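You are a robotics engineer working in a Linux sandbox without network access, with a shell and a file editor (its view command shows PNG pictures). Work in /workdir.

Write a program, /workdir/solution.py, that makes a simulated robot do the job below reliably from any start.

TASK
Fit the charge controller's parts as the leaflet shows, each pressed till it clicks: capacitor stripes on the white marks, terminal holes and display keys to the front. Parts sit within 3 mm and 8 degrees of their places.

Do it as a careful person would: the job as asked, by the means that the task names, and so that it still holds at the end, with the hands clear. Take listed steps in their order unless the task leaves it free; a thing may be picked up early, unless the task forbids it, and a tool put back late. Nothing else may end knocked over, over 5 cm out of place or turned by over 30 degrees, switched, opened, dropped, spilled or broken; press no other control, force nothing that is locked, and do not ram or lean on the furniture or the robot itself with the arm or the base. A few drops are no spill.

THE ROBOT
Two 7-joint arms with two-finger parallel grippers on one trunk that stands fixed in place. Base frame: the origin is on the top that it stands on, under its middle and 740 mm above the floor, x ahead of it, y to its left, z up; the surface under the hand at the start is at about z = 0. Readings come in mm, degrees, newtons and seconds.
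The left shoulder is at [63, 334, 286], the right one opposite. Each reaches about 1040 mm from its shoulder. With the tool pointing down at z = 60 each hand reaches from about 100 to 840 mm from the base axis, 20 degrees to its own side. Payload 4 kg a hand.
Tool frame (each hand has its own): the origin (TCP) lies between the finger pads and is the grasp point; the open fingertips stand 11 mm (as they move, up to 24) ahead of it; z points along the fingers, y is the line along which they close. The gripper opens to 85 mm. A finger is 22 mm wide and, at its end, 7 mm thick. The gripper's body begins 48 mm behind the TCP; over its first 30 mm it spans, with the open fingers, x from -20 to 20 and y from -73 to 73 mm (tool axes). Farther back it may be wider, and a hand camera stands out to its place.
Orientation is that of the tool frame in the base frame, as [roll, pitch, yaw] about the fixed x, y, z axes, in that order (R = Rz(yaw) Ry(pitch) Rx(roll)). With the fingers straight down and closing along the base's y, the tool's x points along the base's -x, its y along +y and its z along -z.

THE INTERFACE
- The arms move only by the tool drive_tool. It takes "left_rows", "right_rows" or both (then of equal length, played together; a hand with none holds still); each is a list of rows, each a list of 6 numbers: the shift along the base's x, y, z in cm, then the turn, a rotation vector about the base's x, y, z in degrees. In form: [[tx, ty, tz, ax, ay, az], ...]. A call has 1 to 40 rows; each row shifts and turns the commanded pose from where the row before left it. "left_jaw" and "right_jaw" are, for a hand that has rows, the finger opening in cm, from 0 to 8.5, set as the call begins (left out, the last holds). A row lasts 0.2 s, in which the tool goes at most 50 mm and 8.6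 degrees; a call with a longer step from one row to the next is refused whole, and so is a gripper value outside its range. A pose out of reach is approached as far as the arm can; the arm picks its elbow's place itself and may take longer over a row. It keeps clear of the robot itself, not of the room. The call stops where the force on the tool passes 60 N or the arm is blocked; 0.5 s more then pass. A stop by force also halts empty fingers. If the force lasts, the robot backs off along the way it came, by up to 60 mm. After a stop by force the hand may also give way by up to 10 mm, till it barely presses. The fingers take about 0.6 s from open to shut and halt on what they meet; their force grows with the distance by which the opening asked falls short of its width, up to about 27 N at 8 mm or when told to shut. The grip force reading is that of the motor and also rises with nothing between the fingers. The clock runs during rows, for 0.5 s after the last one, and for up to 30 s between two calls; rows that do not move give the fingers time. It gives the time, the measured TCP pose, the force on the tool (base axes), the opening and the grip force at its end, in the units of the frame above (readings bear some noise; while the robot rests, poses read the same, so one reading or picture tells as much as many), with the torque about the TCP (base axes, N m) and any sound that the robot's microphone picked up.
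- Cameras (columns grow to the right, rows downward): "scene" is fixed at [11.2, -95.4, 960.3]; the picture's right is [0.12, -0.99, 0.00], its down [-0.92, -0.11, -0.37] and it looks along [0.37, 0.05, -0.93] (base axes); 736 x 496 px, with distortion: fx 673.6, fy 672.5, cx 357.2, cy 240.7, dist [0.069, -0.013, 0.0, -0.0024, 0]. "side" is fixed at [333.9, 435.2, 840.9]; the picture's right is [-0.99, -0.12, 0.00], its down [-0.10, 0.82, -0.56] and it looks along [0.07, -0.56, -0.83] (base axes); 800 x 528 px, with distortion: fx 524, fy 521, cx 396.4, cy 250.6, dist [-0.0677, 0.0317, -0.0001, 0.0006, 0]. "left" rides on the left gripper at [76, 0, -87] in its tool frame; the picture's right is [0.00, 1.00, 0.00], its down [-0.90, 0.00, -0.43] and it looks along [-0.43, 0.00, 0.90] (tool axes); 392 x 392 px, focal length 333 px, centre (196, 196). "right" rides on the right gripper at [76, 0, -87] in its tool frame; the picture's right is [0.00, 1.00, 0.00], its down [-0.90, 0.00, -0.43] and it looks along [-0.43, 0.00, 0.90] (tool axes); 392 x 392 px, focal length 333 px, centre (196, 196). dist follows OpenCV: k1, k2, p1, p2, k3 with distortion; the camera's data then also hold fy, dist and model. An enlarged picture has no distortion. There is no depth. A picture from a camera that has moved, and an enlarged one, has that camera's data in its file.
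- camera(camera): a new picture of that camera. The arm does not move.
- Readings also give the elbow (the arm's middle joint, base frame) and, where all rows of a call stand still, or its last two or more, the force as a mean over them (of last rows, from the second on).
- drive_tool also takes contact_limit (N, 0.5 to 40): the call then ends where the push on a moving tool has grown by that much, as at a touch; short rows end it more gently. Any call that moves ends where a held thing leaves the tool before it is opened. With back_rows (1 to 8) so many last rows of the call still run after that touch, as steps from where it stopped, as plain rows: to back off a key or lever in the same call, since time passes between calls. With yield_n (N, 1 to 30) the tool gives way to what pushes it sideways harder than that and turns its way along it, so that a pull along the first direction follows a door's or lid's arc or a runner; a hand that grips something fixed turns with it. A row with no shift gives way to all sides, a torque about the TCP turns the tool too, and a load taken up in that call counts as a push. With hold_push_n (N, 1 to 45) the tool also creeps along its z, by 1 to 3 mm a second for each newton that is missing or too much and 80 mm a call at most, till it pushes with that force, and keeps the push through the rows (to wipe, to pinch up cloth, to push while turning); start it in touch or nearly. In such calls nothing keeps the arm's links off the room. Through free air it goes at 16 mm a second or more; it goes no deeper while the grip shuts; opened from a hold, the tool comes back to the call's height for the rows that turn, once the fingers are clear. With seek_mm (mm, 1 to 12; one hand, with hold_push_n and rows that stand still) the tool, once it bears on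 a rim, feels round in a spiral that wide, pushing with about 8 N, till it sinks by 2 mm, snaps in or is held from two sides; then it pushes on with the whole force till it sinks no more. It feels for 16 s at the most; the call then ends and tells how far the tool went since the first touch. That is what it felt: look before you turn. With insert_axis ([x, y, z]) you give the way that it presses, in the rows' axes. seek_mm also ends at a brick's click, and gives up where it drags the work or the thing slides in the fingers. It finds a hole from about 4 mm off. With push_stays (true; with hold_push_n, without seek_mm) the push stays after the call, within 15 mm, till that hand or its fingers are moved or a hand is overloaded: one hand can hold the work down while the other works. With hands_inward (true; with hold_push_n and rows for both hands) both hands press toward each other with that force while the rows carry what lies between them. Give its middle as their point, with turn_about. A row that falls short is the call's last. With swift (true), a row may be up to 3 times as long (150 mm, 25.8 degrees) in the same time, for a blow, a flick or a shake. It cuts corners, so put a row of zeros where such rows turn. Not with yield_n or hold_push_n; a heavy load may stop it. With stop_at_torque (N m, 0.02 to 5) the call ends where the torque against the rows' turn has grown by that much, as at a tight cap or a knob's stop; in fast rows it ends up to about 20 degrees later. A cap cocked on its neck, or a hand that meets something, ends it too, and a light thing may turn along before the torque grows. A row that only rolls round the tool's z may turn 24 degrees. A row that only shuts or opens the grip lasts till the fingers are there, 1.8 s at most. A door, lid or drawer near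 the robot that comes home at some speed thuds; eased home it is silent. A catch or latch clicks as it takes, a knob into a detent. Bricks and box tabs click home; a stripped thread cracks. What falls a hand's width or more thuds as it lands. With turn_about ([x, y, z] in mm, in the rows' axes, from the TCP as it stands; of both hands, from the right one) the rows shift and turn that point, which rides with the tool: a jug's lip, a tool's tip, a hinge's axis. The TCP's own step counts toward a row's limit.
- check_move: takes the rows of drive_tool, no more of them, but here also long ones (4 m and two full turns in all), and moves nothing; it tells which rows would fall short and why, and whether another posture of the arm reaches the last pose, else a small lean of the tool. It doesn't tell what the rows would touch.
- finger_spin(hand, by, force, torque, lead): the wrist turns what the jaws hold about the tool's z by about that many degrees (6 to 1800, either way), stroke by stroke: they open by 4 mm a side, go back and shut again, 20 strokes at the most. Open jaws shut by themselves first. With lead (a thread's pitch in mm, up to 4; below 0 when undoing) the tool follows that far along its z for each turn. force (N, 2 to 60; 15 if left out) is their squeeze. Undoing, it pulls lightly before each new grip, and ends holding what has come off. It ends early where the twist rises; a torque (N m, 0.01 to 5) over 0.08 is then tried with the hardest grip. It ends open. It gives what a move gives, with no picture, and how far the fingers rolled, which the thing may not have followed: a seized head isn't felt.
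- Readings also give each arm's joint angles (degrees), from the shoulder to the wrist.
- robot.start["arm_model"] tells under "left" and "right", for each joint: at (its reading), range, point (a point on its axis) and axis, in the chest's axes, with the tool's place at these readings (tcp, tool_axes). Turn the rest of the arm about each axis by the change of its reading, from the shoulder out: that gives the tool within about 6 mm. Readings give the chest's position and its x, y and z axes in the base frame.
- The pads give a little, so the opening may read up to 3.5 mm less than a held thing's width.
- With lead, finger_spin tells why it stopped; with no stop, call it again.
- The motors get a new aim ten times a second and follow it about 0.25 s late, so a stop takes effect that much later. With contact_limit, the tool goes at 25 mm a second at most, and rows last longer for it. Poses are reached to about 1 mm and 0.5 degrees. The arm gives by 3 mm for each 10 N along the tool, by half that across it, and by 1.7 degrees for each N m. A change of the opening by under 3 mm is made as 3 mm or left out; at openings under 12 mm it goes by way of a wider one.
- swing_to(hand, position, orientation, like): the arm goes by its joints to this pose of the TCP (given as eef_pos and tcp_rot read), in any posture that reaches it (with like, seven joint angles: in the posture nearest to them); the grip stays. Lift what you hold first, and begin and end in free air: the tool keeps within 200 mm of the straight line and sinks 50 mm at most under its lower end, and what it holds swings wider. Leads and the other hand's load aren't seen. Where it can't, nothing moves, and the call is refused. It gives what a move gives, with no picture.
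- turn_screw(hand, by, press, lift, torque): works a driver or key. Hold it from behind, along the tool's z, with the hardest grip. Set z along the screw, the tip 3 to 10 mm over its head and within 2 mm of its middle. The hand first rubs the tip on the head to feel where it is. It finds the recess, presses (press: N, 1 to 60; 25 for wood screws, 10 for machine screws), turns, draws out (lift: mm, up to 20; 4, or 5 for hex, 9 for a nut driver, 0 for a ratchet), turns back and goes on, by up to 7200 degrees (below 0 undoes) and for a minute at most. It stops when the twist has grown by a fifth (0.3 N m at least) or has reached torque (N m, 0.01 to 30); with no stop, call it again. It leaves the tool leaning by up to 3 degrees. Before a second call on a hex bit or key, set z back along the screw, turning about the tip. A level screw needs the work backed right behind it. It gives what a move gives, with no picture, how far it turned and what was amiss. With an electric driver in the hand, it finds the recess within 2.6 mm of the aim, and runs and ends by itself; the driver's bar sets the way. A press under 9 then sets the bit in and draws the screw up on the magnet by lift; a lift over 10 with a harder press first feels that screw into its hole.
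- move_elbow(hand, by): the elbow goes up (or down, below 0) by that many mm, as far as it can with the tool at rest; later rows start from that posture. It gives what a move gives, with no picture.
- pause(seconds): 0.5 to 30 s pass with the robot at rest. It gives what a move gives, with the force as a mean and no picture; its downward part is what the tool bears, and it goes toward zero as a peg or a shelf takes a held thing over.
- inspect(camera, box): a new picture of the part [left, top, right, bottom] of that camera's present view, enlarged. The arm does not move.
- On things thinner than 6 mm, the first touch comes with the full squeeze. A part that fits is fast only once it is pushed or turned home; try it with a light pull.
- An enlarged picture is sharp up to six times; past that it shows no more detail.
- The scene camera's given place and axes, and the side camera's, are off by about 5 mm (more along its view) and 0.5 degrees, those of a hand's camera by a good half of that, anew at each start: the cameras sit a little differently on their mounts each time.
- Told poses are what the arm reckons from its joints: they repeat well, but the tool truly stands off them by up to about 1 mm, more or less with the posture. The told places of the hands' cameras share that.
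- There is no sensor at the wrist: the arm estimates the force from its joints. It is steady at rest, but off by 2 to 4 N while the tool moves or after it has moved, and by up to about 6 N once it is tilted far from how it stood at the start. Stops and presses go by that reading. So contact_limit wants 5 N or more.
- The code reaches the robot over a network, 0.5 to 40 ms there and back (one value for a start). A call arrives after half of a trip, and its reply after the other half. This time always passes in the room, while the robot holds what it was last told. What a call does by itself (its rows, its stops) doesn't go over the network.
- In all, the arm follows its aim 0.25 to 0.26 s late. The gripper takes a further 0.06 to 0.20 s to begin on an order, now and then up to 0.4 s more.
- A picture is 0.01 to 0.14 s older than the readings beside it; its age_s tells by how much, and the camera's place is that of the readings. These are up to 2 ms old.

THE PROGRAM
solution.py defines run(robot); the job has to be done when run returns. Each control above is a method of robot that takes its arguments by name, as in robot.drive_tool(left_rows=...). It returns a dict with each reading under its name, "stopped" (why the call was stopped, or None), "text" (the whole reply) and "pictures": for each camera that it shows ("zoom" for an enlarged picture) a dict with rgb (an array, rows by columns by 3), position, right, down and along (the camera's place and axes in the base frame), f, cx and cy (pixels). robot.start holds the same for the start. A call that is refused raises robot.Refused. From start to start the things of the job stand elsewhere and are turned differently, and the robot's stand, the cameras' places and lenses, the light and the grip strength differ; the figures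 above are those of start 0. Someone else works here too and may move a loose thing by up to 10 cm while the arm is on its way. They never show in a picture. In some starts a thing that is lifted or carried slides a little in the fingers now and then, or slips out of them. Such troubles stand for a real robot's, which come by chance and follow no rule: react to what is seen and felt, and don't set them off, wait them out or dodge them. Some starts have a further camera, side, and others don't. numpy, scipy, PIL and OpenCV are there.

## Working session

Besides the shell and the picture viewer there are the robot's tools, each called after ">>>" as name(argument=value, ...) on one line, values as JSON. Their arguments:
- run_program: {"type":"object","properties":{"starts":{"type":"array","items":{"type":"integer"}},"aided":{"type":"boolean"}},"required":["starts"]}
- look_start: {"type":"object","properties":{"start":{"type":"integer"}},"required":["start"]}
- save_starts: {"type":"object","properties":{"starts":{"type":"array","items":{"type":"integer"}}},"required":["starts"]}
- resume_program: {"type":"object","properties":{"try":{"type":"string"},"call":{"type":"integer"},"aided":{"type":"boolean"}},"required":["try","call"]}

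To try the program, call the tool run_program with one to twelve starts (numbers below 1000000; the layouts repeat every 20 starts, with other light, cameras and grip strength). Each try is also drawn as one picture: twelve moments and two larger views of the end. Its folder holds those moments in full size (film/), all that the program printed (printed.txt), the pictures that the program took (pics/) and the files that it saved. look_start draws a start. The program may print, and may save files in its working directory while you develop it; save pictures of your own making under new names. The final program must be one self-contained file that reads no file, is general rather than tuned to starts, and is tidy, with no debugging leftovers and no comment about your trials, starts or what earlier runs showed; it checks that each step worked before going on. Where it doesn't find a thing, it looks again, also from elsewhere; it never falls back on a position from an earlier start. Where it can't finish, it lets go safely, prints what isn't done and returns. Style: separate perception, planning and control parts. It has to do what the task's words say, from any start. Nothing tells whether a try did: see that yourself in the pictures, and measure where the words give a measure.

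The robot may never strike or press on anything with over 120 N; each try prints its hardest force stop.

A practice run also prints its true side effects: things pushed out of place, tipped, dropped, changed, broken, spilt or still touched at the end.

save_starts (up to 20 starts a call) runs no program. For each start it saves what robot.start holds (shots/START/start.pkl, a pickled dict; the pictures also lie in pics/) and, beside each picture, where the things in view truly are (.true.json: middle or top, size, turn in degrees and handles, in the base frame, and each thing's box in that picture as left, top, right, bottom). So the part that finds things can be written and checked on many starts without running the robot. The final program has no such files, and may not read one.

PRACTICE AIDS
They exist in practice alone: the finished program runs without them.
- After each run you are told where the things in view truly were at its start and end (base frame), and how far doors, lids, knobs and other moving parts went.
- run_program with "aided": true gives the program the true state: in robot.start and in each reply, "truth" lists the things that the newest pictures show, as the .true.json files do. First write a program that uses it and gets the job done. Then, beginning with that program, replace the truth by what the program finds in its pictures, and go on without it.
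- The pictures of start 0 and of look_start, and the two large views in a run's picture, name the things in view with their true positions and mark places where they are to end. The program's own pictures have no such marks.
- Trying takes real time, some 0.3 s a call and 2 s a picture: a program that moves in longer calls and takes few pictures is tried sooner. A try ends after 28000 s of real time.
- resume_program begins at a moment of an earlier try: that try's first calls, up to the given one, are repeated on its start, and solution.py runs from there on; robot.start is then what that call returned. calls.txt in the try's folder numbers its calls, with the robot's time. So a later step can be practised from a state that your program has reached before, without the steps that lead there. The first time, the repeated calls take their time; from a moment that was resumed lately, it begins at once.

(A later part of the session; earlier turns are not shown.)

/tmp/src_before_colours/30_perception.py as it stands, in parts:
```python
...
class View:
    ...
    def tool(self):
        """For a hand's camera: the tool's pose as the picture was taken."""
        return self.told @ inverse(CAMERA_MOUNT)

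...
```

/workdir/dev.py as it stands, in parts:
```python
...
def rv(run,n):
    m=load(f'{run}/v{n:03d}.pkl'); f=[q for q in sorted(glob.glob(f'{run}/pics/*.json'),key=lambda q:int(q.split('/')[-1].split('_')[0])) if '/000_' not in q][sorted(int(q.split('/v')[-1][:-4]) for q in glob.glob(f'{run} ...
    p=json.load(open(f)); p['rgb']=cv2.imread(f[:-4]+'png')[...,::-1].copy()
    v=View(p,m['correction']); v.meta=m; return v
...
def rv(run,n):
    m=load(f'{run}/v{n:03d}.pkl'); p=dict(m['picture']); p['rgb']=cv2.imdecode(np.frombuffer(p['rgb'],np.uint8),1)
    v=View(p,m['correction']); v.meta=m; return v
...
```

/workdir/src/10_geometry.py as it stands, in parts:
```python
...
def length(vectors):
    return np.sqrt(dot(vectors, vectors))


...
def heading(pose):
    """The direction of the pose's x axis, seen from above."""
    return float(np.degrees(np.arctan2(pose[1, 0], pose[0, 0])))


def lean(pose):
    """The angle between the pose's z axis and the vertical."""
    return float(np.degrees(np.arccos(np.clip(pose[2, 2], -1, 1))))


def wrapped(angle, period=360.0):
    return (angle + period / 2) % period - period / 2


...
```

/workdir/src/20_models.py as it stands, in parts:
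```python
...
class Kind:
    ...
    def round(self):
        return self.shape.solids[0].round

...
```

View /workdir/pics/a.png

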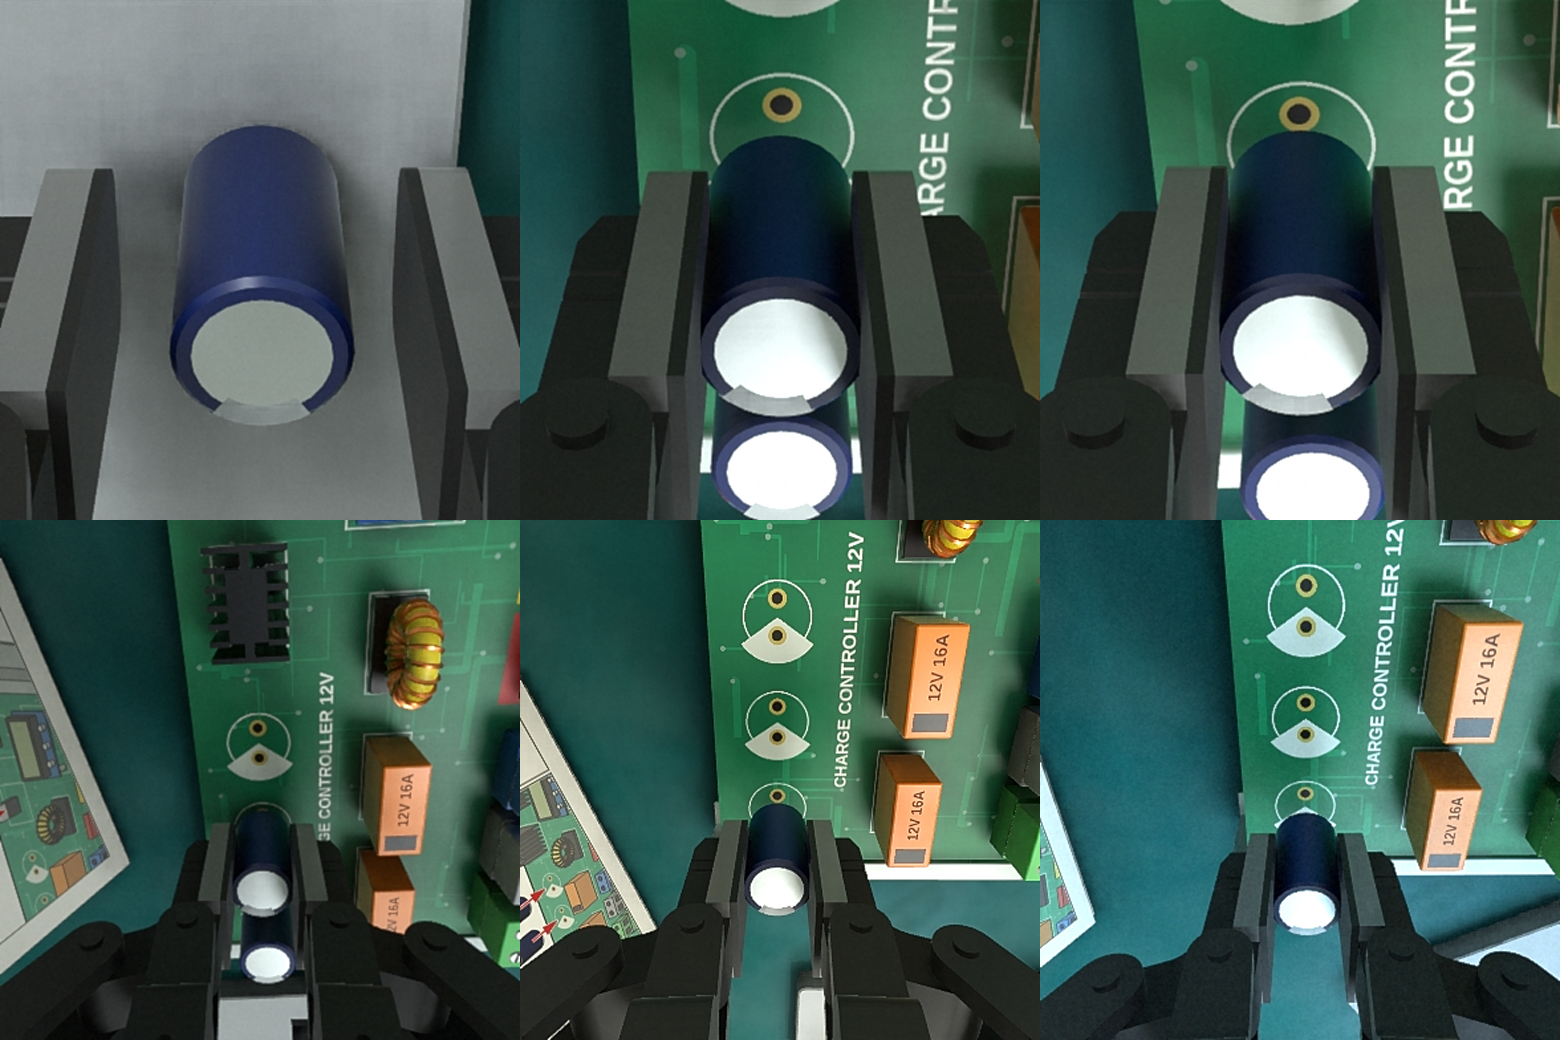

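```bash
cd /workdir && cat > w4.py <<'E'
exec(open('dev.py').read())
import re
def things(v):
    t=v.meta['truth']
    return sum([x for x in t.values() if isinstance(x,list)],[]) if isinstance(t,dict) else t or []
def helds(run):
    L=open(run+'/log.txt').read().split('\n'); name=None; first=True
    for i,l in enumerate(L):
        if l.startswith('====='): name=l[6:]
        if l.startswith('plan'): first=True
        if l=='CUR' and 'inspect' in L[i+1]:
            yield name,int(L[i+1].split()[0][1:]),first,L[i+2],L[i+3]; first=False
if __name__=='__main__':
  for run in sys.argv[1:]:
    for name,n,first,a,b in helds(run):
        o=np.array(re.findall(r'-?\d+\.\d*',b),float)
        v=rv(run,n); t=min((e for e in things(v) if e['name']==name),key=lambda e:length(np.array(e['centre'])-v.tool[:3,3]),default=None)
        P=v.tool@v.meta['held']
        if np.abs(o[:6]).max()>.7 or (t and first and (t['tilt']>1 or abs(wrapped(t['yaw']-heading(P),180))>2.5)): print(run[-7:],n,name[:8],a[5:20],o,'| lean',round(lean(P),1),'head',round(heading(P)),'| truth',t and (t['tilt'],t['yaw']))
E
python3 w4.py runs/017_start5[23567] runs/015_start*
```

```text
start52 212 relay 0.71 0.70 0.83  [-0.52  0.14  0.37 -0.24  4.86  0.02  0.83] | lean 0.2 head -90 | truth (0, -90.0)
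start52 306 heat sin 0.69 0.95 0.97  [ 0.01 -0.02  0.86  0.01  0.01  0.01  0.95] | lean 0.2 head -89 | truth (1, -90.0)
start53 62 yellow f 0.76 0.82 0.88  [-0.49  0.   -0.6   0.01 -2.7   0.    0.88] | lean 0.2 head -90 | truth (0, -90.0)
start53 245 relay 0.83 0.82 0.95  [ 0.12 -0.08 -0.41 -0.06  1.74  0.01  0.95] | lean 0.1 head -90 | truth (0, -90.0)
start55 226 relay 0.80 0.79 0.96  [-0.44 -0.02  0.47 -0.06  1.45  0.    0.96] | lean 0.2 head -90 | truth (0, -90.0)
start55 286 heat sin 0.44 0.98 0.98  [ 0.   -0.03 -1.14  0.01  0.02 -0.01  0.98] | lean 0.1 head 90 | truth (0, 90.0)
start56 41 red fuse 0.64 0.79 0.92  [ 0.43  0.02 -0.07  0.    2.17 -0.01  0.92] | lean 0.2 head -90 | truth (1, -90.0)
start56 213 relay 0.77 0.77 0.94  [-0.58  0.14  0.06  0.    4.3   0.01  0.94] | lean 0.1 head -90 | truth (0, -90.0)
start56 235 relay 0.75 0.78 0.96  [-0.12  0.1   0.67  0.02  4.45 -0.01  0.96] | lean 0.2 head -90 | truth (0, -90.0)
start57 92 buzzer 0.69 0.69 0.89  [-0.95  0.21 -1.6  -0.36 -3.2   0.01  0.89] | lean 0.1 head -90 | truth (3, -90.0)
start57 219 relay 0.59 0.59 0.85  [-0.73  0.18  0.32 -0.25  4.92  0.03  0.85] | lean 0.1 head -90 | truth (0, -90.0)
start57 272 ring cho 0.67 0.67 0.92  [-1.68  0.24 -1.68 -0.06 -2.32  0.02  0.92] | lean 0.2 head 90 | truth (0, 90.0)
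start57 336 heat sin 0.41 0.92 0.93  [ 0.    0.03 -1.21 -0.02  0.01  0.01  0.92] | lean 0.1 head 90 | truth (1, 90.0)
start57 397 capacito 0.62 0.62 0.74  [-0.76  0.17 -0.75 -0.16 -0.53  2.75  0.74] | lean 0.1 head -90 | truth (0, -101.0)
start57 602 capacito 0.63 0.62 0.75  [ 0.05 -0.48 -0.85  0.84 -0.07 -2.58  0.75] | lean 0.2 head 92 | truth (1, 90.0)
start27 41 red fuse [ 0.    0.    0 [  99.2  295.   -61.7   76.8  179.9   10.    90.1   -2.7   -1.7    2.3    5.1   25.2 -154.9] | lean 0.2 head -90 | truth (1, -90.0)
start27 64 yellow f [-0.  0.  0. -0 [ 136.9  294.   -94.    76.1 -179.8   -0.1  -89.7    1.3    1.2    1.9    5.1   25.8  101.9] | lean 0.3 head -90 | truth (0, -90.0)
start27 72 yellow f [-0.    0.   -0 [ 145.1  294.4  -94.3   76.2 -179.7    0.3  -90.2    1.5    0.1    1.8    5.1   25.7  101. ] | lean 0.4 head -90 | truth (0, -90.0)
start27 80 yellow f [-0.    0.    0 [ 153.4  294.6  -94.3   76.3 -179.8   -0.3  -89.7    1.     0.1    0.2    5.1   25.6  103. ] | lean 0.3 head -90 | truth (0, -90.0)
start27 104 buzzer [ 0.01  0.01  0 [ 191.6  294.6 -118.    63.8 -179.8    0.1   90.1    1.     0.2   -0.3   13.9   28.  -210.8] | lean 0.1 head -90 | truth (0, -90.0)
start27 185 green te [0.   0.   0.46 [ 326.4  294.4   20.6   77.  -180.     0.    90.     3.4   -0.4    2.1   12.9   27.9  162.8] | lean 0.1 head -90 | truth (0, -90.0)
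start27 205 grey ter [0.   0.   0.06 [ 359.7  294.6   -7.2   77.4 -179.9   -0.1  -89.8   -0.2    0.     2.2   13.3   27.5  151. ] | lean 0.2 head -90 | truth (0, -89.0)
start27 225 blue ter [ 0.    0.   -0 [386.  294.5 -33.1  77.2 180.   -0.3 -90.    1.3  -0.3   1.2  12.9  27.9 138. ] | lean 0.1 head -89 | truth (0, -90.0)
start27 252 menu kno [ 0.   -0.    0 [ 429.8  296.1 -140.    79.5 -179.9   15.2   75.4   -1.1   -0.1   -0.2   16.7   28.1 -179. ] | lean 0.2 head -90 | truth (0, -90.0)
start27 273 relay [-0.    0.02  0 [462.5 336.8  12.5  66.8 179.9   0.  -89.6   0.7   1.    2.3  12.9  28.  151.9] | lean 0.2 head -90 | truth (0, -90.0)
start27 294 relay [ 0.   -0.05  0 [ 496.2  336.8  -29.4   65.5 -180.     0.1   90.1    0.2    0.     1.6   12.9   27.9  126.9] | lean 0.1 head -90 | truth (0, -90.0)
start27 316 ring cho [ 0.01 -0.    0 [ 540.7  336.9  -71.1   66.4  179.9    0.    90.2   -0.2   -1.7    0.1    9.2   27.5 -190.2] | lean 0.2 head -90 | truth (0, -90.0)
start27 336 heat sin [ 0.    0.01  0 [ 568.   376.7  -85.2   82.7 -179.9   -0.2   90.1    0.1   -1.2    0.5   18.    27.7 -207.9] | lean 0.0 head -90 | truth (0, -90.0)
start27 356 heat sin [ 0.    0.02  0 [ 596.6  377.  -127.5   83.3  179.8    0.    90.    -0.9   -1.1   -0.1   18.    28.  -230.9] | lean 0.3 head -90 | truth (0, -90.0)
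start27 377 capacito [-0.    0.    1 [632.5 377.   18.   69.8 179.9   0.2 -89.8   1.   -0.6   2.8  18.   27.9 159.1] | lean 0.1 head -90 | truth (1, -90.0)
start27 403 capacito [ 0.   -0.09  0 [684.5 376.4 -12.4  70.6 180.    0.   90.3   0.6   0.    0.   18.   28.2 139.8] | lean 0.1 head -90 | truth (0, -90.0)
start27 415 capacito [ 0.   -0.    0 [ 709.2  376.7  -12.8   70.5 -179.8    0.1   90.5    1.6   -0.2    2.1   18.    27.8  140. ] | lean 0.0 head -90 | truth (1, -108.0)
start27 439 capacito [ 0.   -0.01  0 [ 772.2  376.6  -14.5   71.4 -179.9    0.    90.3    0.9   -1.6    1.6   17.7   27.5  140. ] | lean 0.1 head -90 | truth (1, -102.0)
start28 41 red fuse [ 0.   -0.    0 [  99.9  294.   -60.    78.7 -179.7   20.1   89.8   -0.6    0.2    1.4    5.2   20.3 -119. ] | lean 0.2 head -90 | truth (0, -90.0)
start28 63 yellow f [ 0.    0.   -0 [134.1 295.1 -93.4  75.7 179.7   0.  -90.   -0.8   2.   -0.3   5.2  19.7 102.9] | lean 0.2 head -90 | truth (0, -90.0)
start28 87 buzzer [ 0.01  0.02  0 [ 172.   294.2 -116.4   64.1  179.9   10.1   90.     1.     0.8    1.6   14.    21.3 -175.1] | lean 0.1 head -90 | truth (1, -90.0)
start28 167 green te [ 0.   -0.   -0 [315.  295.2  20.2  77.7 179.9   0.  -89.9   0.3  -0.2   0.5  13.3  22.1 164.1] | lean 0.2 head -90 | truth (1, -90.0)
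start28 186 grey ter [-0.    0.    0 [339.6 295.4  -5.9  77.1 179.8  -0.2 -90.   -1.2  -0.5  -0.7  12.7  21.7 154. ] | lean 0.2 head -90 | truth (0, -90.0)
start28 205 blue ter [ 0.   -0.    0 [365.8 294.8 -32.4  77.5 179.9   0.2 -90.   -0.4  -0.1  -1.1  12.7  21.7 137. ] | lean 0.2 head -90 | truth (1, -90.0)
start28 226 menu kno [ 0.03  0.03  0 [ 401.   296.  -140.4   81.3 -180.    15.2   45.3    1.9    1.1    3.8   16.9   22.  -197.1] | lean 0.2 head -90 | truth (0, -89.0)
start28 247 relay [ 0.   -0.01  0 [432.1 337.1  13.6  66.2 179.9   0.1 -90.   -2.5   1.1  -0.6  12.7  21.6 152.1] | lean 0.2 head -90 | truth (0, -90.0)
start28 266 relay [ 0.   -0.01 -0 [ 470.3  336.9  -29.7   66.1 -180.     0.   -89.8   -1.6    0.4    0.1   12.7   21.4  134.1] | lean 0.1 head -90 | truth (1, -90.0)
start28 287 ring cho [ 0.01  0.02  0 [ 505.5  336.1  -72.3   67.3 -180.     0.3   89.8   -1.3    1.     0.8    9.1   21.8 -189. ] | lean 0.1 head -90 | truth (0, -90.0)
start28 308 heat sin [ 0.01  0.02  0 [ 533.8  375.7  -86.8   83.7 -179.8   -0.3   89.9   -1.1    1.8    1.5   17.9   21.6 -209. ] | lean 0.1 head -90 | truth (1, -90.0)
start28 328 heat sin [ 0.01  0.02  0 [ 562.1  376.  -128.8   83.6  180.     0.    90.    -0.7    0.9    1.8   17.9   22.2 -232. ] | lean 0.0 head -90 | truth (0, -90.0)
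start28 349 capacito [ 0.   -0.02 -0 [ 596.6  376.5   18.5   71.4 -180.     0.3  -90.1   -0.6    0.1   -0.9   17.9   21.6  159.1] | lean 0.3 head -90 | truth (0, -90.0)
start28 368 capacito [ 0.01 -0.01 -0 [ 634.5  377.   -13.1   72.2 -179.9    0.2  -90.2   -0.7    0.2   -0.4   17.9   21.5  147.1] | lean 0.2 head -90 | truth (0, -90.0)
start28 388 capacito [ 0.    0.06  0 [ 668.   375.8  -43.9   70.8  179.9   -0.2   90.1   -0.8    0.     2.1   17.9   21.9 -178.9] | lean 0.1 head -90 | truth (1, -90.0)
start29 41 red fuse [-0.   -0.   -2 [  99.9  298.3  -66.1   79.2  179.9   10.1   -0.2   -1.8    1.5   -0.4   18.8   26.  -189. ] | lean 0.2 head -90 | truth (0, -90.0)
start29 79 buzzer [ 0.01  0.01  0 [ 178.4  296.1 -115.    65.   179.8   15.4   75.    -2.     1.4   -0.5   14.1   25.8 -159.2] | lean 0.3 head -90 | truth (0, -90.0)
start29 159 green te [-0.   -0.    0 [ 343.9  294.7   19.6   76.2 -179.9    0.2  -89.9    0.9   -1.7    0.4   12.7   25.7  161. ] | lean 0.2 head -90 | truth (0, -90.0)
start29 179 grey ter [-0.    0.    1 [370.5 295.5  -6.4  75.9 179.9  -0.2 -90.1   0.7   0.3  -0.7  13.1  25.9 148.2] | lean 0.2 head -90 | truth (3, -90.0)
start29 198 blue ter [-0.   -0.    0 [ 395.9  294.7  -33.5   76.6 -180.    -0.3  -90.     0.4   -0.1   -0.1   13.1   26.   138. ] | lean 0.3 head -90 | truth (0, -90.0)
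start29 235 relay [-0.   -0.04  0 [472.9 337.3  12.1  65.7 179.9  -0.1 -90.2   1.3   0.4  -0.5  12.7  25.4 152.1] | lean 0.2 head -90 | truth (0, -90.0)
start29 255 relay [ 0.    0.   -0 [ 511.9  336.6  -30.4   66.2 -179.9    0.2  -89.9    0.6   -0.6   -0.7   12.7   25.2  133.9] | lean 0.1 head -90 | truth (0, -90.0)
start29 276 ring cho [ 0.01  0.01  0 [ 549.5  337.   -70.8   67.9  179.9    0.3   90.     0.3    1.1    0.9    9.1   25.5 -191.1] | lean 0.3 head -90 | truth (0, -90.0)
start29 295 heat sin [-0.01 -0.02 -0 [ 584.6  377.4  -84.9   83.5  179.9    0.    90.1   -0.1    1.4    0.1   18.1   25.5 -205.9] | lean 0.2 head 90 | truth (0, 90.0)
start29 315 heat sin [-0.   -0.03  0 [ 621.6  377.  -126.5   84.7 -179.9    0.    90.    -0.4    0.6   -0.7   18.1   26.1 -229.8] | lean 0.1 head 90 | truth (0, 90.0)
start29 335 capacito [-0.   -0.02  0 [654.7 376.8  18.1  70.9 179.9  -0.3 -90.1   0.    0.4  -0.4  18.1  26.1 162. ] | lean 0.2 head -90 | truth (0, -90.0)
start29 355 capacito [ 0.   -0.02  0 [ 692.9  376.9  -14.2   71.3 -179.9    0.3  -90.    -0.1    0.7    0.4   18.1   25.6  146.1] | lean 0.2 head -90 | truth (0, -90.0)
start29 375 capacito [ 0.01  0.08  0 [ 728.5  376.9  -43.2   70.9 -180.     0.5   90.    -0.1    0.8   -0.7   18.1   25.3 -175. ] | lean 0.2 head -90 | truth (0, -90.0)
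start30 58 yellow f [-0.    0.    0 [152.6 294.9 -95.4  76.2 180.    4.7 -89.8   0.2  -0.4   0.    5.3  31.8  86.9] | lean 0.2 head -90 | truth (0, -90.0)
start30 82 buzzer [ 0.01 -0.    0 [ 191.7  294.  -118.3   63.8 -180.     0.1   90.3    0.7    0.5    0.7   13.9   33.9 -211.1] | lean 0.1 head -90 | truth (0, -90.0)
start30 162 green te [ 0.    0.    0 [ 340.7  295.    20.    77.4 -179.9    0.    90.1   -0.6   -1.4    1.3   12.7   33.8  162.1] | lean 0.1 head -90 | truth (0, -90.0)
start30 182 grey ter [-0.   -0.    0 [372.4 295.3  -7.9  77.8 179.9   5.4 -89.7   0.5  -0.8   0.4  12.7  33.9 130.1] | lean 0.3 head -90 | truth (0, -90.0)
start30 202 blue ter [-0.    0.01  0 [ 399.   294.9  -38.1   79.7 -179.9   15.   -89.6   -0.1    0.     1.    12.7   33.4   81.9] | lean 0.1 head -90 | truth (0, -90.0)
start30 223 menu kno [ 0.   -0.01  0 [ 435.   295.2 -141.1   81.6 -179.8    4.8   60.    -0.8    0.1   -0.7   16.8   34.2 -222.9] | lean 0.3 head -90 | truth (1, -90.0)
start30 243 relay [-0.    0.01  0 [468.7 337.1   8.1  68.9 179.9  15.1 -89.9  -0.5  -1.6   0.1  12.7  33.6 107. ] | lean 0.2 head -90 | truth (0, -90.0)
start30 264 relay [ 0.   -0.03  0 [ 501.8  336.8  -29.8   65.5 -179.9   -0.1   90.    -0.6   -0.6    0.5   12.7   33.7  127.1] | lean 0.1 head -90 | truth (1, -90.0)
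start30 285 ring cho [ 0.01 -0.    0 [ 545.7  336.7  -71.7   67.2  179.9   -0.2   90.2   -0.3   -0.7    0.9    9.1   34.2 -191.9] | lean 0.2 head -90 | truth (0, -90.0)
start30 305 heat sin [ 0.01  0.    0 [ 572.2  376.7  -85.1   84.5  179.9    0.1   90.2    0.3    2.     0.3   18.    33.8 -206. ] | lean 0.1 head -90 | truth (0, -90.0)
start30 325 heat sin [ 0.01 -0.02  0 [ 599.9  376.6 -127.8   85.   180.    -0.2   90.1   -0.6    0.9    0.5   18.    33.6 -232. ] | lean 0.1 head -90 | truth (0, -90.0)
start30 346 capacito [-0.01  0.01  0 [ 637.5  377.3   17.3   72.1 -179.9   10.   -89.9   -1.    -2.1    0.4   18.    33.9  128.9] | lean 0.2 head -90 | truth (0, -90.0)
start30 366 capacito [ 0.   -0.03  0 [ 669.7  376.7  -12.5   71.6 -179.9   -0.1   90.    -0.5   -0.9    1.3   18.    33.5  140. ] | lean 0.2 head -90 | truth (0, -90.0)
start30 387 capacito [-0.    0.01  0 [ 713.6  376.7  -43.    72.4  179.9   -0.3   90.3    0.2   -0.1    0.1   18.    33.4 -179.1] | lean 0.2 head -90 | truth (0, -90.0)
start31 41 red fuse [-0.01 -0.    0 [ 101.5  298.8  -66.3   78.1 -179.9   15.1    0.1   -1.    -0.6    1.4   18.9   25.8 -188. ] | lean 0.1 head -90 | truth (1, -90.0)
start31 63 yellow f [-0.    0.    0 [133.5 295.4 -93.3  75.5 179.8   0.1 -90.   -0.6   0.8   0.5   5.2  24.2 101.9] | lean 0.2 head -90 | truth (1, -90.0)
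start31 92 buzzer [ 0.    0.   -1 [ 180.   295.6 -116.    67.   180.    15.1   74.6   -1.2    0.1    1.8   13.6   25.8 -162.1] | lean 0.2 head -90 | truth (0, -92.0)
start31 179 green te [-0.   -0.    0 [ 325.7  295.3   19.7   77.8 -179.9    0.2  -89.8    0.6    0.3    1.4   12.9   25.2  163. ] | lean 0.3 head -90 | truth (0, -90.0)
start31 199 grey ter [-0.   -0.    0 [ 353.7  295.8   -6.1   76.1 -179.9   -0.2  -90.     0.7   -2.2   -1.1   12.9   25.9  148. ] | lean 0.2 head -90 | truth (0, -90.0)
start31 219 blue ter [-0.   -0.01  0 [382.3 295.5 -33.1  76.7 180.    0.  -90.    0.6   0.1   0.   13.3  25.8 136.1] | lean 0.0 head -90 | truth (0, -90.0)
start31 246 menu kno [ 0.01 -0.01  0 [ 428.6  296.9 -144.6   79.9  179.9   15.1  -30.1   -1.5    0.1    0.3   16.8   26.  -251. ] | lean 0.1 head -90 | truth (0, -91.0)
start31 272 relay [-0.   -0.   -0 [469.2 337.6  12.6  66.  180.    0.  -90.1   0.8  -1.1  -1.3  12.9  25.8 152.1] | lean 0.1 head -90 | truth (0, -90.0)
start31 292 relay [ 0.   -0.02 -0 [ 507.3  337.7  -30.2   65.5 -179.8    0.3  -89.7    0.2   -0.8    0.1   12.9   26.2  131.9] | lean 0.3 head -90 | truth (0, -90.0)
start31 320 ring cho [ 0.01 -0.    0 [ 554.4  337.4  -72.4   66.2  179.9    5.2   90.    -1.7    0.9    2.4    9.1   25.5 -171. ] | lean 0.1 head -90 | truth (0, -90.0)
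start31 326 ring cho [ 0.   -0.    0 [ 559.7  336.   -71.1   65.9  179.9    5.2   90.    -1.1   -0.2    1.6    9.1   25.8 -170. ] | lean 0.1 head -90 | truth (0, -90.0)
start31 332 ring cho [ 0.    0.   -0 [ 565.4  336.   -73.1   66.   179.9    5.2   90.    -1.     0.4    0.9    9.1   26.3 -171.9] | lean 0.4 head -90 | truth (0, -90.0)
start31 338 ring cho [ 0.   -0.   -0 [ 570.6  336.7  -72.4   66.3  179.9    5.2   90.    -1.4   -0.5    0.5    9.1   26.1 -171.9] | lean 0.0 head -90 | truth (0, -90.0)
start31 344 ring cho [ 0.    0.01 -0 [ 575.9  335.6  -72.6   66.3  179.9    5.    90.1   -1.6   -0.1    1.     9.1   26.2 -172.9] | lean 0.6 head -90 | truth (0, -90.0)
start31 350 ring cho [ 0.    0.    0 [ 581.1  337.   -70.1   65.4  180.     5.1   90.1   -1.6   -1.7    1.     9.1   25.7 -171.1] | lean 0.1 head -90 | truth (0, -90.0)
start31 356 ring cho [ 0.    0.   -0 [ 586.7  336.5  -74.6   66.2  179.9    5.2   90.1    0.    -0.1    2.7    9.1   25.8 -173.9] | lean 0.1 head -90 | truth (0, -90.0)
start31 379 heat sin [ 0.    0.01 -0 [ 629.9  376.5  -87.2   84.1 -179.9    0.2   90.3   -1.4    0.6    1.3   17.8   25.3 -207. ] | lean 0.1 head -90 | truth (0, -90.0)
start31 399 heat sin [-0.   -0.01  0 [ 668.8  376.4 -128.1   83.7  179.9    0.    90.1    0.1   -0.8    0.5   17.8   25.7 -231.1] | lean 0.1 head 90 | truth (0, 90.0)
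start31 426 capacito [-0.   -0.03  0 [ 717.1  377.4   17.8   70.2 -180.     0.2  -89.6   -0.3    1.1    0.5   17.8   25.9  159. ] | lean 0.1 head -90 | truth (0, -90.0)
start31 446 capacito [ 0.   -0.01  0 [754.5 377.4 -14.1  71.  179.9   0.1 -90.2  -0.3  -0.2   0.7  17.8  25.4 147.2] | lean 0.2 head -90 | truth (0, -91.0)
start31 452 capacito [ 0.   -0.01  0 [760.2 377.7 -13.5  71.4 179.9   0.6 -90.2   0.3   0.6   0.1  17.8  26.2 145. ] | lean 0.1 head -90 | truth (0, -91.0)
< truncated lines 97-99 >
...295.1 -93.4  74.6 180.    0.  -89.7   0.8  -0.4  -1.4   5.3  35.5 101.1] | lean 0.1 head -90 | truth (0, -90.0)
start32 88 buzzer [ 0.01 -0.01  0 [ 177.7  294.2 -118.9   62.3 -179.8    0.2   90.3   -0.6    0.1    1.6   13.9   37.8 -209. ] | lean 0.2 head -89 | truth (0, -90.0)
start32 132 display  [-0.   0.   2.2 [ 247.5  337.3 -123.    73.5  179.9   -0.2   90.2   -1.9    1.6    8.8   19.2   37.6 -225.1] | lean 0.2 head -90 | truth (5, -90.0)
start32 140 display  [-0.   -0.   -0 [ 255.1  336.7 -123.9   73.3  179.8   -0.1   90.2    0.     2.1    8.    19.2   38.3 -224.1] | lean 0.5 head -90 | truth (5, -90.0)
start32 148 display  [ 0.    0.    1 [ 262.9  336.8 -123.4   68.5  179.9    0.    90.2   -1.1    1.6    0.9   18.9   37.7 -221.9] | lean 0.6 head -90 | truth (1, -90.0)
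start32 156 display  [-0.  -0.  -0.1 [ 270.9  337.1 -123.6   69.4  179.9    0.    90.1   -1.5    1.4    1.2   18.9   37.5 -223. ] | lean 0.6 head -90 | truth (1, -90.0)
start32 164 display  [ 0.   -0.    0 [ 279.1  336.9 -124.3   68.5 -179.9    0.2   90.1   -3.3    1.4    1.1   18.9   37.6 -222.8] | lean 0.2 head -90 | truth (1, -90.0)
start32 172 display  [ 0.    0.    0 [ 287.3  336.7 -123.3   70.   179.8    0.3   90.1   -3.     1.8    1.3   18.9   37.8 -222. ] | lean 0.5 head -90 | truth (1, -90.0)
start32 180 display  [-0.01 -0.    0 [ 295.4  336.9 -121.9   69.3  179.9   -0.2   90.4   -2.5    0.8    1.    18.9   37.3 -225. ] | lean 0.3 head -90 | truth (1, -90.0)
start32 188 display  [-0.  -0.  -0.1 [ 303.7  337.1 -126.    67.6 -179.8   -0.1   90.    -2.5    1.4   -0.2   18.9   37.9 -227.1] | lean 0.4 head -90 | truth (1, -90.0)
start32 213 green te [ 0.    0.    0 [ 359.4  294.5   19.6   77.2 -179.8    0.2  -89.6    2.2   -2.4   -0.4   12.7   37.8  162.9] | lean 0.3 head -90 | truth (0, -90.0)
start32 249 blue ter [-0.    0.    0 [430.  295.  -33.6  77.  179.8  -0.1 -89.5   1.1  -0.8  -1.8  12.7  37.7 138.2] | lean 0.2 head -89 | truth (0, -90.0)
start32 269 menu kno [ 0.01 -0.02  0 [ 465.4  295.4 -143.2   79.  -179.9    0.2   90.7   -0.8    0.2   -0.3   16.7   37.9 -236. ] | lean 0.1 head -89 | truth (0, -90.0)
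start32 290 relay [-0.    0.03  0 [ 499.1  337.2   12.4   66.3 -179.9    0.1  -89.6    2.3   -1.    -2.6   12.7   37.5  158. ] | lean 0.1 head -89 | truth (0, -90.0)
start32 310 relay [-0.    0.01 -0 [ 539.4  336.9  -30.    65.8 -179.9    0.3  -89.7    2.4   -3.3   -2.3   12.7   38.   134. ] | lean 0.2 head -90 | truth (0, -90.0)
start32 330 ring cho [ 0.01 -0.01  0 [ 573.   336.3  -71.3   66.4  179.9    0.4   90.3   -2.2    0.     3.     9.3   37.7 -187. ] | lean 0.2 head -90 | truth (0, -90.0)
start32 351 heat sin [ 0.01 -0.01  0 [ 601.9  377.   -85.8   83.1  180.     0.1   90.1   -1.6    0.6    0.8   18.    37.7 -207. ] | lean 0.1 head -90 | truth (0, -90.0)
start32 371 heat sin [-0.01 -0.01 -0 [ 630.8  376.5 -127.4   83.9  179.9    0.    90.3   -1.1   -0.7    1.5   18.    38.1 -230. ] | lean 0.2 head -90 | truth (0, -90.0)
start32 392 capacito [ 0.    0.03  0 [ 665.6  377.1   18.7   71.  -179.9   -0.1  -89.7    2.3   -0.2   -1.9   18.    38.1  160. ] | lean 0.2 head -90 | truth (0, -90.0)
start32 412 capacito [ 0.    0.04  0 [ 705.3  376.8  -13.    70.3 -179.8    0.2  -89.2    3.1    0.7   -2.1   18.    37.6  146.1] | lean 0.2 head -89 | truth (0, -90.0)
start32 432 capacito [-0.   -0.03  0 [ 739.4  377.1  -43.5   70.6 -179.9   -0.1   90.2   -3.     0.8    1.5   18.    37.9 -178. ] | lean 0.2 head -89 | truth (0, -90.0)
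start33 41 red fuse [ 0.    0.01  0 [  97.8  294.9  -60.    78.   180.    15.1   89.6   -1.3    2.8    2.4    5.2   25.5 -136.9] | lean 0.1 head -90 | truth (0, -90.0)
start33 64 yellow f [-0.    0.    0 [134.6 295.4 -95.1  76.8 179.8   5.2 -90.    1.9  -0.4   0.3   5.2  25.6  87.2] | lean 0.3 head -90 | truth (0, -90.0)
start33 87 buzzer [ 0.01  0.01  0 [ 169.9  295.  -117.2   64.  -180.     4.8   89.6   -2.2    1.3    2.1   14.    27.8 -194. ] | lean 0.3 head -90 | truth (0, -90.0)
start33 168 green te [-0.   -0.   -0 [ 296.1  295.    21.3   76.7 -179.9    0.    89.8    1.2    1.3    0.8   12.8   27.9  163. ] | lean 0.1 head -90 | truth (1, -90.0)
start33 187 grey ter [-0.01  0.    0 [327.8 295.2  -6.7  76.2 179.7  -0.1 -90.1   1.1   0.5  -0.1  13.2  28.1 152.8] | lean 0.3 head -90 | truth (1, -90.0)
start33 206 blue ter [ 0.   -0.01  0 [ 352.5  294.8  -37.6   78.2 -179.9   15.2  -89.7   -0.4   -0.4   -1.1   12.8   27.9   84.1] | lean 0.3 head -90 | truth (0, -90.0)
start33 227 menu kno [ 0.01  0.02  0 [ 386.8  297.4 -138.6   81.1 -179.8   19.9   59.6   -0.7    0.7    0.8   16.8   27.8 -174. ] | lean 0.3 head -90 | truth (0, -91.0)
start33 247 relay [ 0.    0.   -0 [417.8 337.1  11.   67.6 179.9   4.9 -90.    0.5  -0.2  -0.1  13.2  27.9 138. ] | lean 0.2 head -90 | truth (0, -90.0)
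start33 267 relay [-0.01  0.    0 [ 450.5  337.1  -28.9   66.8 -180.     0.2   90.     1.8   -1.1    0.2   12.8   27.8  128.8] | lean 0.1 head -90 | truth (0, -90.0)
start33 288 ring cho [ 0.    0.02  1 [ 492.3  336.9  -71.7   66.5 -179.9    0.    89.8   -0.6    1.3    2.     9.2   28.2 -189. ] | lean 0.1 head -90 | truth (0, -90.0)
start33 309 heat sin [-0.    0.02  0 [ 520.3  376.8  -84.8   85.  -179.9    0.    89.8   -1.4    0.3    1.    18.    27.9 -206.9] | lean 0.2 head -90 | truth (0, -90.0)
start33 329 heat sin [ 0.01  0.    0 [ 547.6  376.8 -125.1   84.4  180.    10.    89.6   -1.8    2.9    1.9   18.    27.7 -196. ] | lean 0.1 head -90 | truth (1, -90.0)
start33 350 capacito [ 0.    0.   -0 [ 581.3  377.7   18.3   71.6 -179.9    0.4  -90.5   -0.6   -0.6   -0.1   18.    27.8  161.1] | lean 0.2 head -90 | truth (1, -91.0)
start33 370 capacito [ 0.   -0.02 -0 [621.5 377.2 -13.5  70.7 180.    0.1 -90.3  -0.3  -0.9   0.3  18.   27.8 146.1] | lean 0.2 head -90 | truth (1, -90.0)
start33 390 capacito [ 0.01  0.08  0 [ 653.8  377.7  -42.8   70.6  179.9    0.3   89.9   -2.     1.     2.7   18.    27.9 -176.1] | lean 0.1 head -90 | truth (0, -90.0)
start34 41 red fuse [-0.   -0.    0 [  99.4  299.3  -65.3   78.1  180.    14.9    0.1   -1.2   -0.6    1.6   18.7   34.7 -188.2] | lean 0.2 head -90 | truth (0, -90.0)
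start34 64 yellow f [-0.   -0.    0 [ 134.   293.8  -94.8   76.8 -179.8    4.9  -89.7   -0.9    3.1   -1.1    5.2   32.8   88. ] | lean 0.2 head -90 | truth (0, -90.0)
start34 88 buzzer [ 0.   -0.01  0 [ 171.6  294.8 -114.5   65.6  179.7   19.8   90.2   -0.9   -0.7    1.3   14.    34.9 -139. ] | lean 0.3 head -90 | truth (1, -90.0)
start34 156 green te [ 0.   -0.    0 [283.4 294.7  20.6  76.9 179.9   0.   89.9  -0.1  -0.3   0.3  12.7  35.  161. ] | lean 0.2 head -90 | truth (0, -90.0)
start34 175 grey ter [-0.    0.    0 [314.6 294.3  -6.2  76.7 179.9  -0.1 -89.9   1.4   0.7   0.7  12.7  35.1 152. ] | lean 0.0 head -90 | truth (0, -90.0)
start34 194 blue ter [ 0.   0.  -0.4 [ 339.2  294.1  -34.9   79.  -179.9   10.2  -89.8    1.6    1.7   -1.1   12.7   35.4  102.9] | lean 0.2 head -90 | truth (1, -90.0)
start34 245 relay [ 0.   -0.02  0 [ 415.6  336.2   10.1   67.4 -179.8   10.2  -89.7    0.2    1.8    1.    12.7   35.1  120.9] | lean 0.3 head -90 | truth (0, -90.0)
start34 265 relay [-0.    0.01  0 [ 447.4  336.6  -29.1   67.2 -180.    -0.1   90.3    0.4    1.3   -0.6   12.7   34.7  128.2] | lean 0.0 head -90 | truth (0, -90.0)
start34 286 ring cho [ 0.    0.   -1 [ 491.2  336.9  -71.1   74.  -179.9    0.2   90.4   -2.9   -1.4    9.9    9.1   34.9 -191.8] | lean 0.0 head -90 | truth (0, -89.0)
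start34 292 ring cho [ 0.   -0.01  0 [ 496.   337.1  -70.    74.   180.     0.2   89.9   -1.4   -0.2    8.4    9.1   35.  -192. ] | lean 0.0 head -90 | truth (0, -90.0)
start34 298 ring cho [ 0.   -0.01  0 [ 501.   337.   -71.1   73.9  179.8    0.5   89.8   -2.5   -3.5   10.8    9.1   35.1 -189.9] | lean 0.1 head -90 | truth (1, -89.0)
start34 304 ring cho [-0.   -0.    0 [ 505.8  337.2  -70.4   74.  -179.8    0.4   90.3   -1.1    1.4    7.9    9.1   35.3 -192.1] | lean 0.2 head -90 | truth (1, -90.0)
start34 310 ring cho [ 0.   -0.    0 [ 510.6  337.5  -71.1   74.1 -179.8    0.2   90.3   -0.7   -0.6    7.3    9.1   34.6 -194.1] | lean 0.3 head -90 | truth (0, -90.0)
start34 316 ring cho [-0.   -0.01 -0 [ 515.5  337.2  -71.    73.9 -179.8    0.2   90.3   -0.5   -1.4    8.1    9.1   34.8 -193.9] | lean 0.3 head -90 | truth (0, -90.0)
start34 322 ring cho [-0.   -0.01  0 [ 520.4  336.8  -68.1   70.7 -179.9    0.1   90.3    0.5   -0.2    1.5    9.1   34.6 -191.1] | lean 0.2 head -90 | truth (1, -90.0)
start34 328 ring cho [ 0.   -0.01 -0 [ 525.8  337.   -71.4   73.9 -179.9    0.3   89.9   -3.7    0.5   14.6    9.1   34.7 -193.9] | lean 0.2 head -90 | truth (1, -90.0)
start34 412 capacito [-0.   -0.03  0 [687.4 376.   17.3  71.1 180.    0.3 -90.   -0.3   3.1   0.9  17.9  35.  160. ] | lean 0.1 head -90 | truth (0, -90.0)
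start34 431 capacito [-0.    0.02  1 [ 718.7  376.8  -12.5   70.7 -179.9   -0.2   90.3   -0.2    0.2    1.4   17.9   34.9  138. ] | lean 0.1 head -90 | truth (0, -70.0)
start34 437 capacito [ 0.    0.02  0 [724.1 376.6 -12.   70.3 179.9   0.1  90.6   1.1   1.5  -2.1  17.9  34.5 138.1] | lean 0.1 head -90 | truth (0, -70.0)
start34 443 capacito [ 0.    0.01  0 [729.6 376.2 -11.5  70.8 179.8  -0.4  90.1   2.9   1.1  -0.9  17.9  34.5 135.9] | lean 0.2 head -90 | truth (0, -70.0)
start34 449 capacito [ 0.    0.01 -0 [ 734.7  376.9  -13.2   70.3 -179.9   -0.1   90.5    2.     3.4   -0.4   17.9   35.1  136.1] | lean 0.2 head -90 | truth (0, -70.0)
start34 455 capacito [ 0.    0.01 -0 [740.1 376.7 -12.4  70.8 179.6   0.   90.5   0.2   2.7  -0.4  17.9  35.  135.9] | lean 0.2 head -90 | truth (0, -70.0)
start34 461 capacito [ 0.    0.    0 [ 745.3  375.6  -12.2   70.6 -179.9   -0.1   90.5   -1.     2.2   -0.3   17.9   34.9  136. ] | lean 0.2 head -90 | truth (0, -70.0)
start34 467 capacito [ 0.    0.    0 [750.8 376.3 -10.7  70.3 179.9  -0.1  90.6   0.5   2.6   0.6  17.9  34.6 135.9] | lean 0.2 head -90 | truth (0, -71.0)
start34 473 capacito [ 0.    0.   -0 [756.  376.6 -14.   69.9 179.9  -0.2  90.6   1.3   1.8  -0.5  17.9  35.  133.2] | lean 0.1 head -90 | truth (0, -71.0)
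start35 41 red fuse [ 0.   -0.    0 [ 102.   300.7  -66.    78.6 -180.    20.1    0.1   -0.7   -0.6    1.    18.7   31.  -186.1] | lean 0.2 head -90 | truth (0, -90.0)
start35 63 yellow f [-0.01 -0.    0 [136.4 294.9 -95.   76.9 179.9   4.9 -89.6  -0.9   2.4  -1.3   5.3  28.4  87. ] | lean 0.1 head -90 | truth (0, -90.0)
start35 71 yellow f [-0. -0. -0.  0 [ 144.8  295.1  -96.    77.3 -179.7    4.5  -89.7   -0.5    3.1   -1.5    5.3   28.3   89. ] | lean 0.1 head -90 | truth (0, -90.0)
start35 95 buzzer [ 0.01  0.03 -0 [ 182.8  294.9 -113.    65.9 -179.9  -30.1  -89.7    0.2    2.2    2.5   13.9   30.9  -54.9] | lean 0.2 head -90 | truth (1, -90.0)
start35 176 green te [-0.   -0.   -0 [ 345.9  294.4   20.9   76.5 -179.9    0.2   90.    -1.1    1.7   -0.9   12.7   30.6  162.1] | lean 0.0 head -90 | truth (0, -90.0)
start35 195 grey ter [-0.   -0.01  0 [ 377.2  294.8   -7.8   77.1 -179.8    5.2  -89.7   -1.2    1.7   -0.3   12.7   30.4  130. ] | lean 0.2 head -90 | truth (0, -90.0)
start35 214 blue ter [-0.    0.    0 [ 402.9  294.5  -36.1   77.4 -179.9   14.8  -89.9   -2.2    2.    -0.8   13.2   31.2   83. ] | lean 0.2 head -90 | truth (1, -90.0)
start35 237 menu kno [ 0.05  0.   -0 [ 453.2  300.8 -140.9   82.6  179.9  -24.9 -164.9   -0.4    0.8    2.8   16.8   31.2 -273.1] | lean 0.1 head -90 | truth (0, -89.0)
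start35 258 relay [-0.    0.02  0 [ 495.3  337.2    9.8   68.  -179.8   10.   -89.8   -1.6    1.2   -0.5   12.7   31.2  121.9] | lean 0.3 head -90 | truth (0, -90.0)
start35 277 relay [-0.   -0.01  0 [ 526.7  337.4  -29.1   67.2 -179.9   -0.1   90.4   -0.4    1.5   -0.2   12.7   31.   127. ] | lean 0.1 head -90 | truth (0, -90.0)
start35 297 ring cho [ 0.01 -0.01  0 [ 568.6  336.9  -69.    66.9  180.    15.3   89.9   -1.     1.5    1.9    9.1   30.6 -137.1] | lean 0.1 head -90 | truth (0, -90.0)
start35 317 heat sin [ 0.01 -0.03  0 [ 596.5  376.9  -86.1   84.   179.8   -0.3   90.1   -1.3    1.4    2.9   18.    30.9 -210.1] | lean 0.3 head -90 | truth (0, -90.0)
start35 337 heat sin [-0.    0.01  0 [ 634.9  376.7 -127.7   83.5  179.9    0.3   90.3   -1.4    0.2    2.    18.    30.4 -228. ] | lean 0.2 head 90 | truth (0, 90.0)
start35 359 capacito [-0.   -0.    0 [ 673.4  377.    17.    71.6 -180.     5.   -89.6    0.3    3.    -1.3   18.    31.   144.1] | lean 0.2 head -90 | truth (0, -90.0)
start35 385 capacito [ 0.    0.    0 [726.  377.6 -12.3  71.8 179.9  -0.2  90.5   0.7   2.6   1.7  18.   31.1 140. ] | lean 0.2 head -90 | truth (0, -90.0)
start35 406 capacito [ 0.01 -0.08  0 [ 770.7  376.5  -44.1   70.  -179.9   -0.1   90.3   -0.6    1.8    1.1   18.    30.8 -177. ] | lean 0.1 head -90 | truth (0, -90.0)
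_start5 41 red fuse [-0.   -0.01  0 [ 101.6  299.9  -65.3   77.6 -179.9   14.9    0.3    1.3   -0.1    0.1   18.8   29.6 -188.2] | lean 0.1 head -90 | truth (0, -90.0)
_start5 63 yellow f [-0.   -0.    0 [ 133.7  295.1  -95.3   76.8 -180.     4.8  -90.    -0.7    2.2    0.5    5.2   28.5   86.9] | lean 0.2 head -90 | truth (0, -90.0)
_start5 71 yellow f [ 0.   -0.   -0 [ 142.   295.3  -95.    76.9 -179.9    5.2  -90.     2.2    1.2   -1.4    5.2   27.9   85. ] | lean 0.4 head -90 | truth (0, -90.0)
_start5 93 buzzer [ 0.    0.01  0 [ 176.5  295.9 -113.8   67.1  179.9   14.9   75.     2.7   -2.4    0.5   14.    29.6 -161.1] | lean 0.2 head -90 | truth (0, -90.0)
_start5 99 buzzer [ 0.    0.01 -0 [ 182.1  296.4 -114.5   66.9 -179.6   15.4   74.6    2.2   -1.    -0.6   14.    30.2 -161. ] | lean 0.2 head -90 | truth (0, -90.0)
_start5 179 green te [ 0.   -0.    1 [ 325.8  295.6   17.6   77.7 -179.9    4.9  -90.1    0.9    0.8   -1.4   12.8   29.5  148.1] | lean 0.2 head -90 | truth (0, -90.0)
_start5 198 grey ter [-0.    0.    0 [351.  295.4  -6.3  76.2 179.9   0.1 -90.2   2.4   0.8   0.6  12.8  30.  152. ] | lean 0.1 head -90 | truth (0, -90.0)
_start5 218 blue ter [-0.   -0.01  0 [377.5 294.7 -37.1  78.6 180.   15.1 -89.9   0.7   2.9   0.   12.8  29.9  84.9] | lean 0.2 head -90 | truth (0, -90.0)
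_start5 289 relay [-0.   -0.01  0 [ 488.3  337.4   12.4   66.  -179.9    0.   -90.2    0.7    1.2   -0.5   12.8   30.   153. ] | lean 0.2 head -90 | truth (0, -90.0)
_start5 310 relay [-0.   -0.   -0 [ 528.6  337.5  -29.7   67.  -179.8    0.3  -89.9    1.5    1.2    0.3   12.8   29.7  133.1] | lean 0.2 head -90 | truth (0, -90.0)
_start5 340 ring cho [-0.    0.01 -1 [ 581.6  337.3  -68.9   73.5 -179.9    0.2   90.1    1.6   -1.5    0.2    9.2   29.6 -193.1] | lean 0.0 head -90 | truth (0, -90.0)
_start5 433 capacito [-0.   -0.03  0 [745.4 377.4  18.3  71.8 180.    0.1 -90.1   1.6   1.6   0.7  18.   29.8 160.2] | lean 0.1 head -90 | truth (0, -90.0)
_start5 490 capacito [-0.    0.07 -2 [ 875.5  376.9  -41.1   77.3 -179.9   -0.1   90.2    1.7   -1.3   -0.8   18.    29.9 -180.2] | lean 0.1 head -90 | truth (0, -91.0)
```

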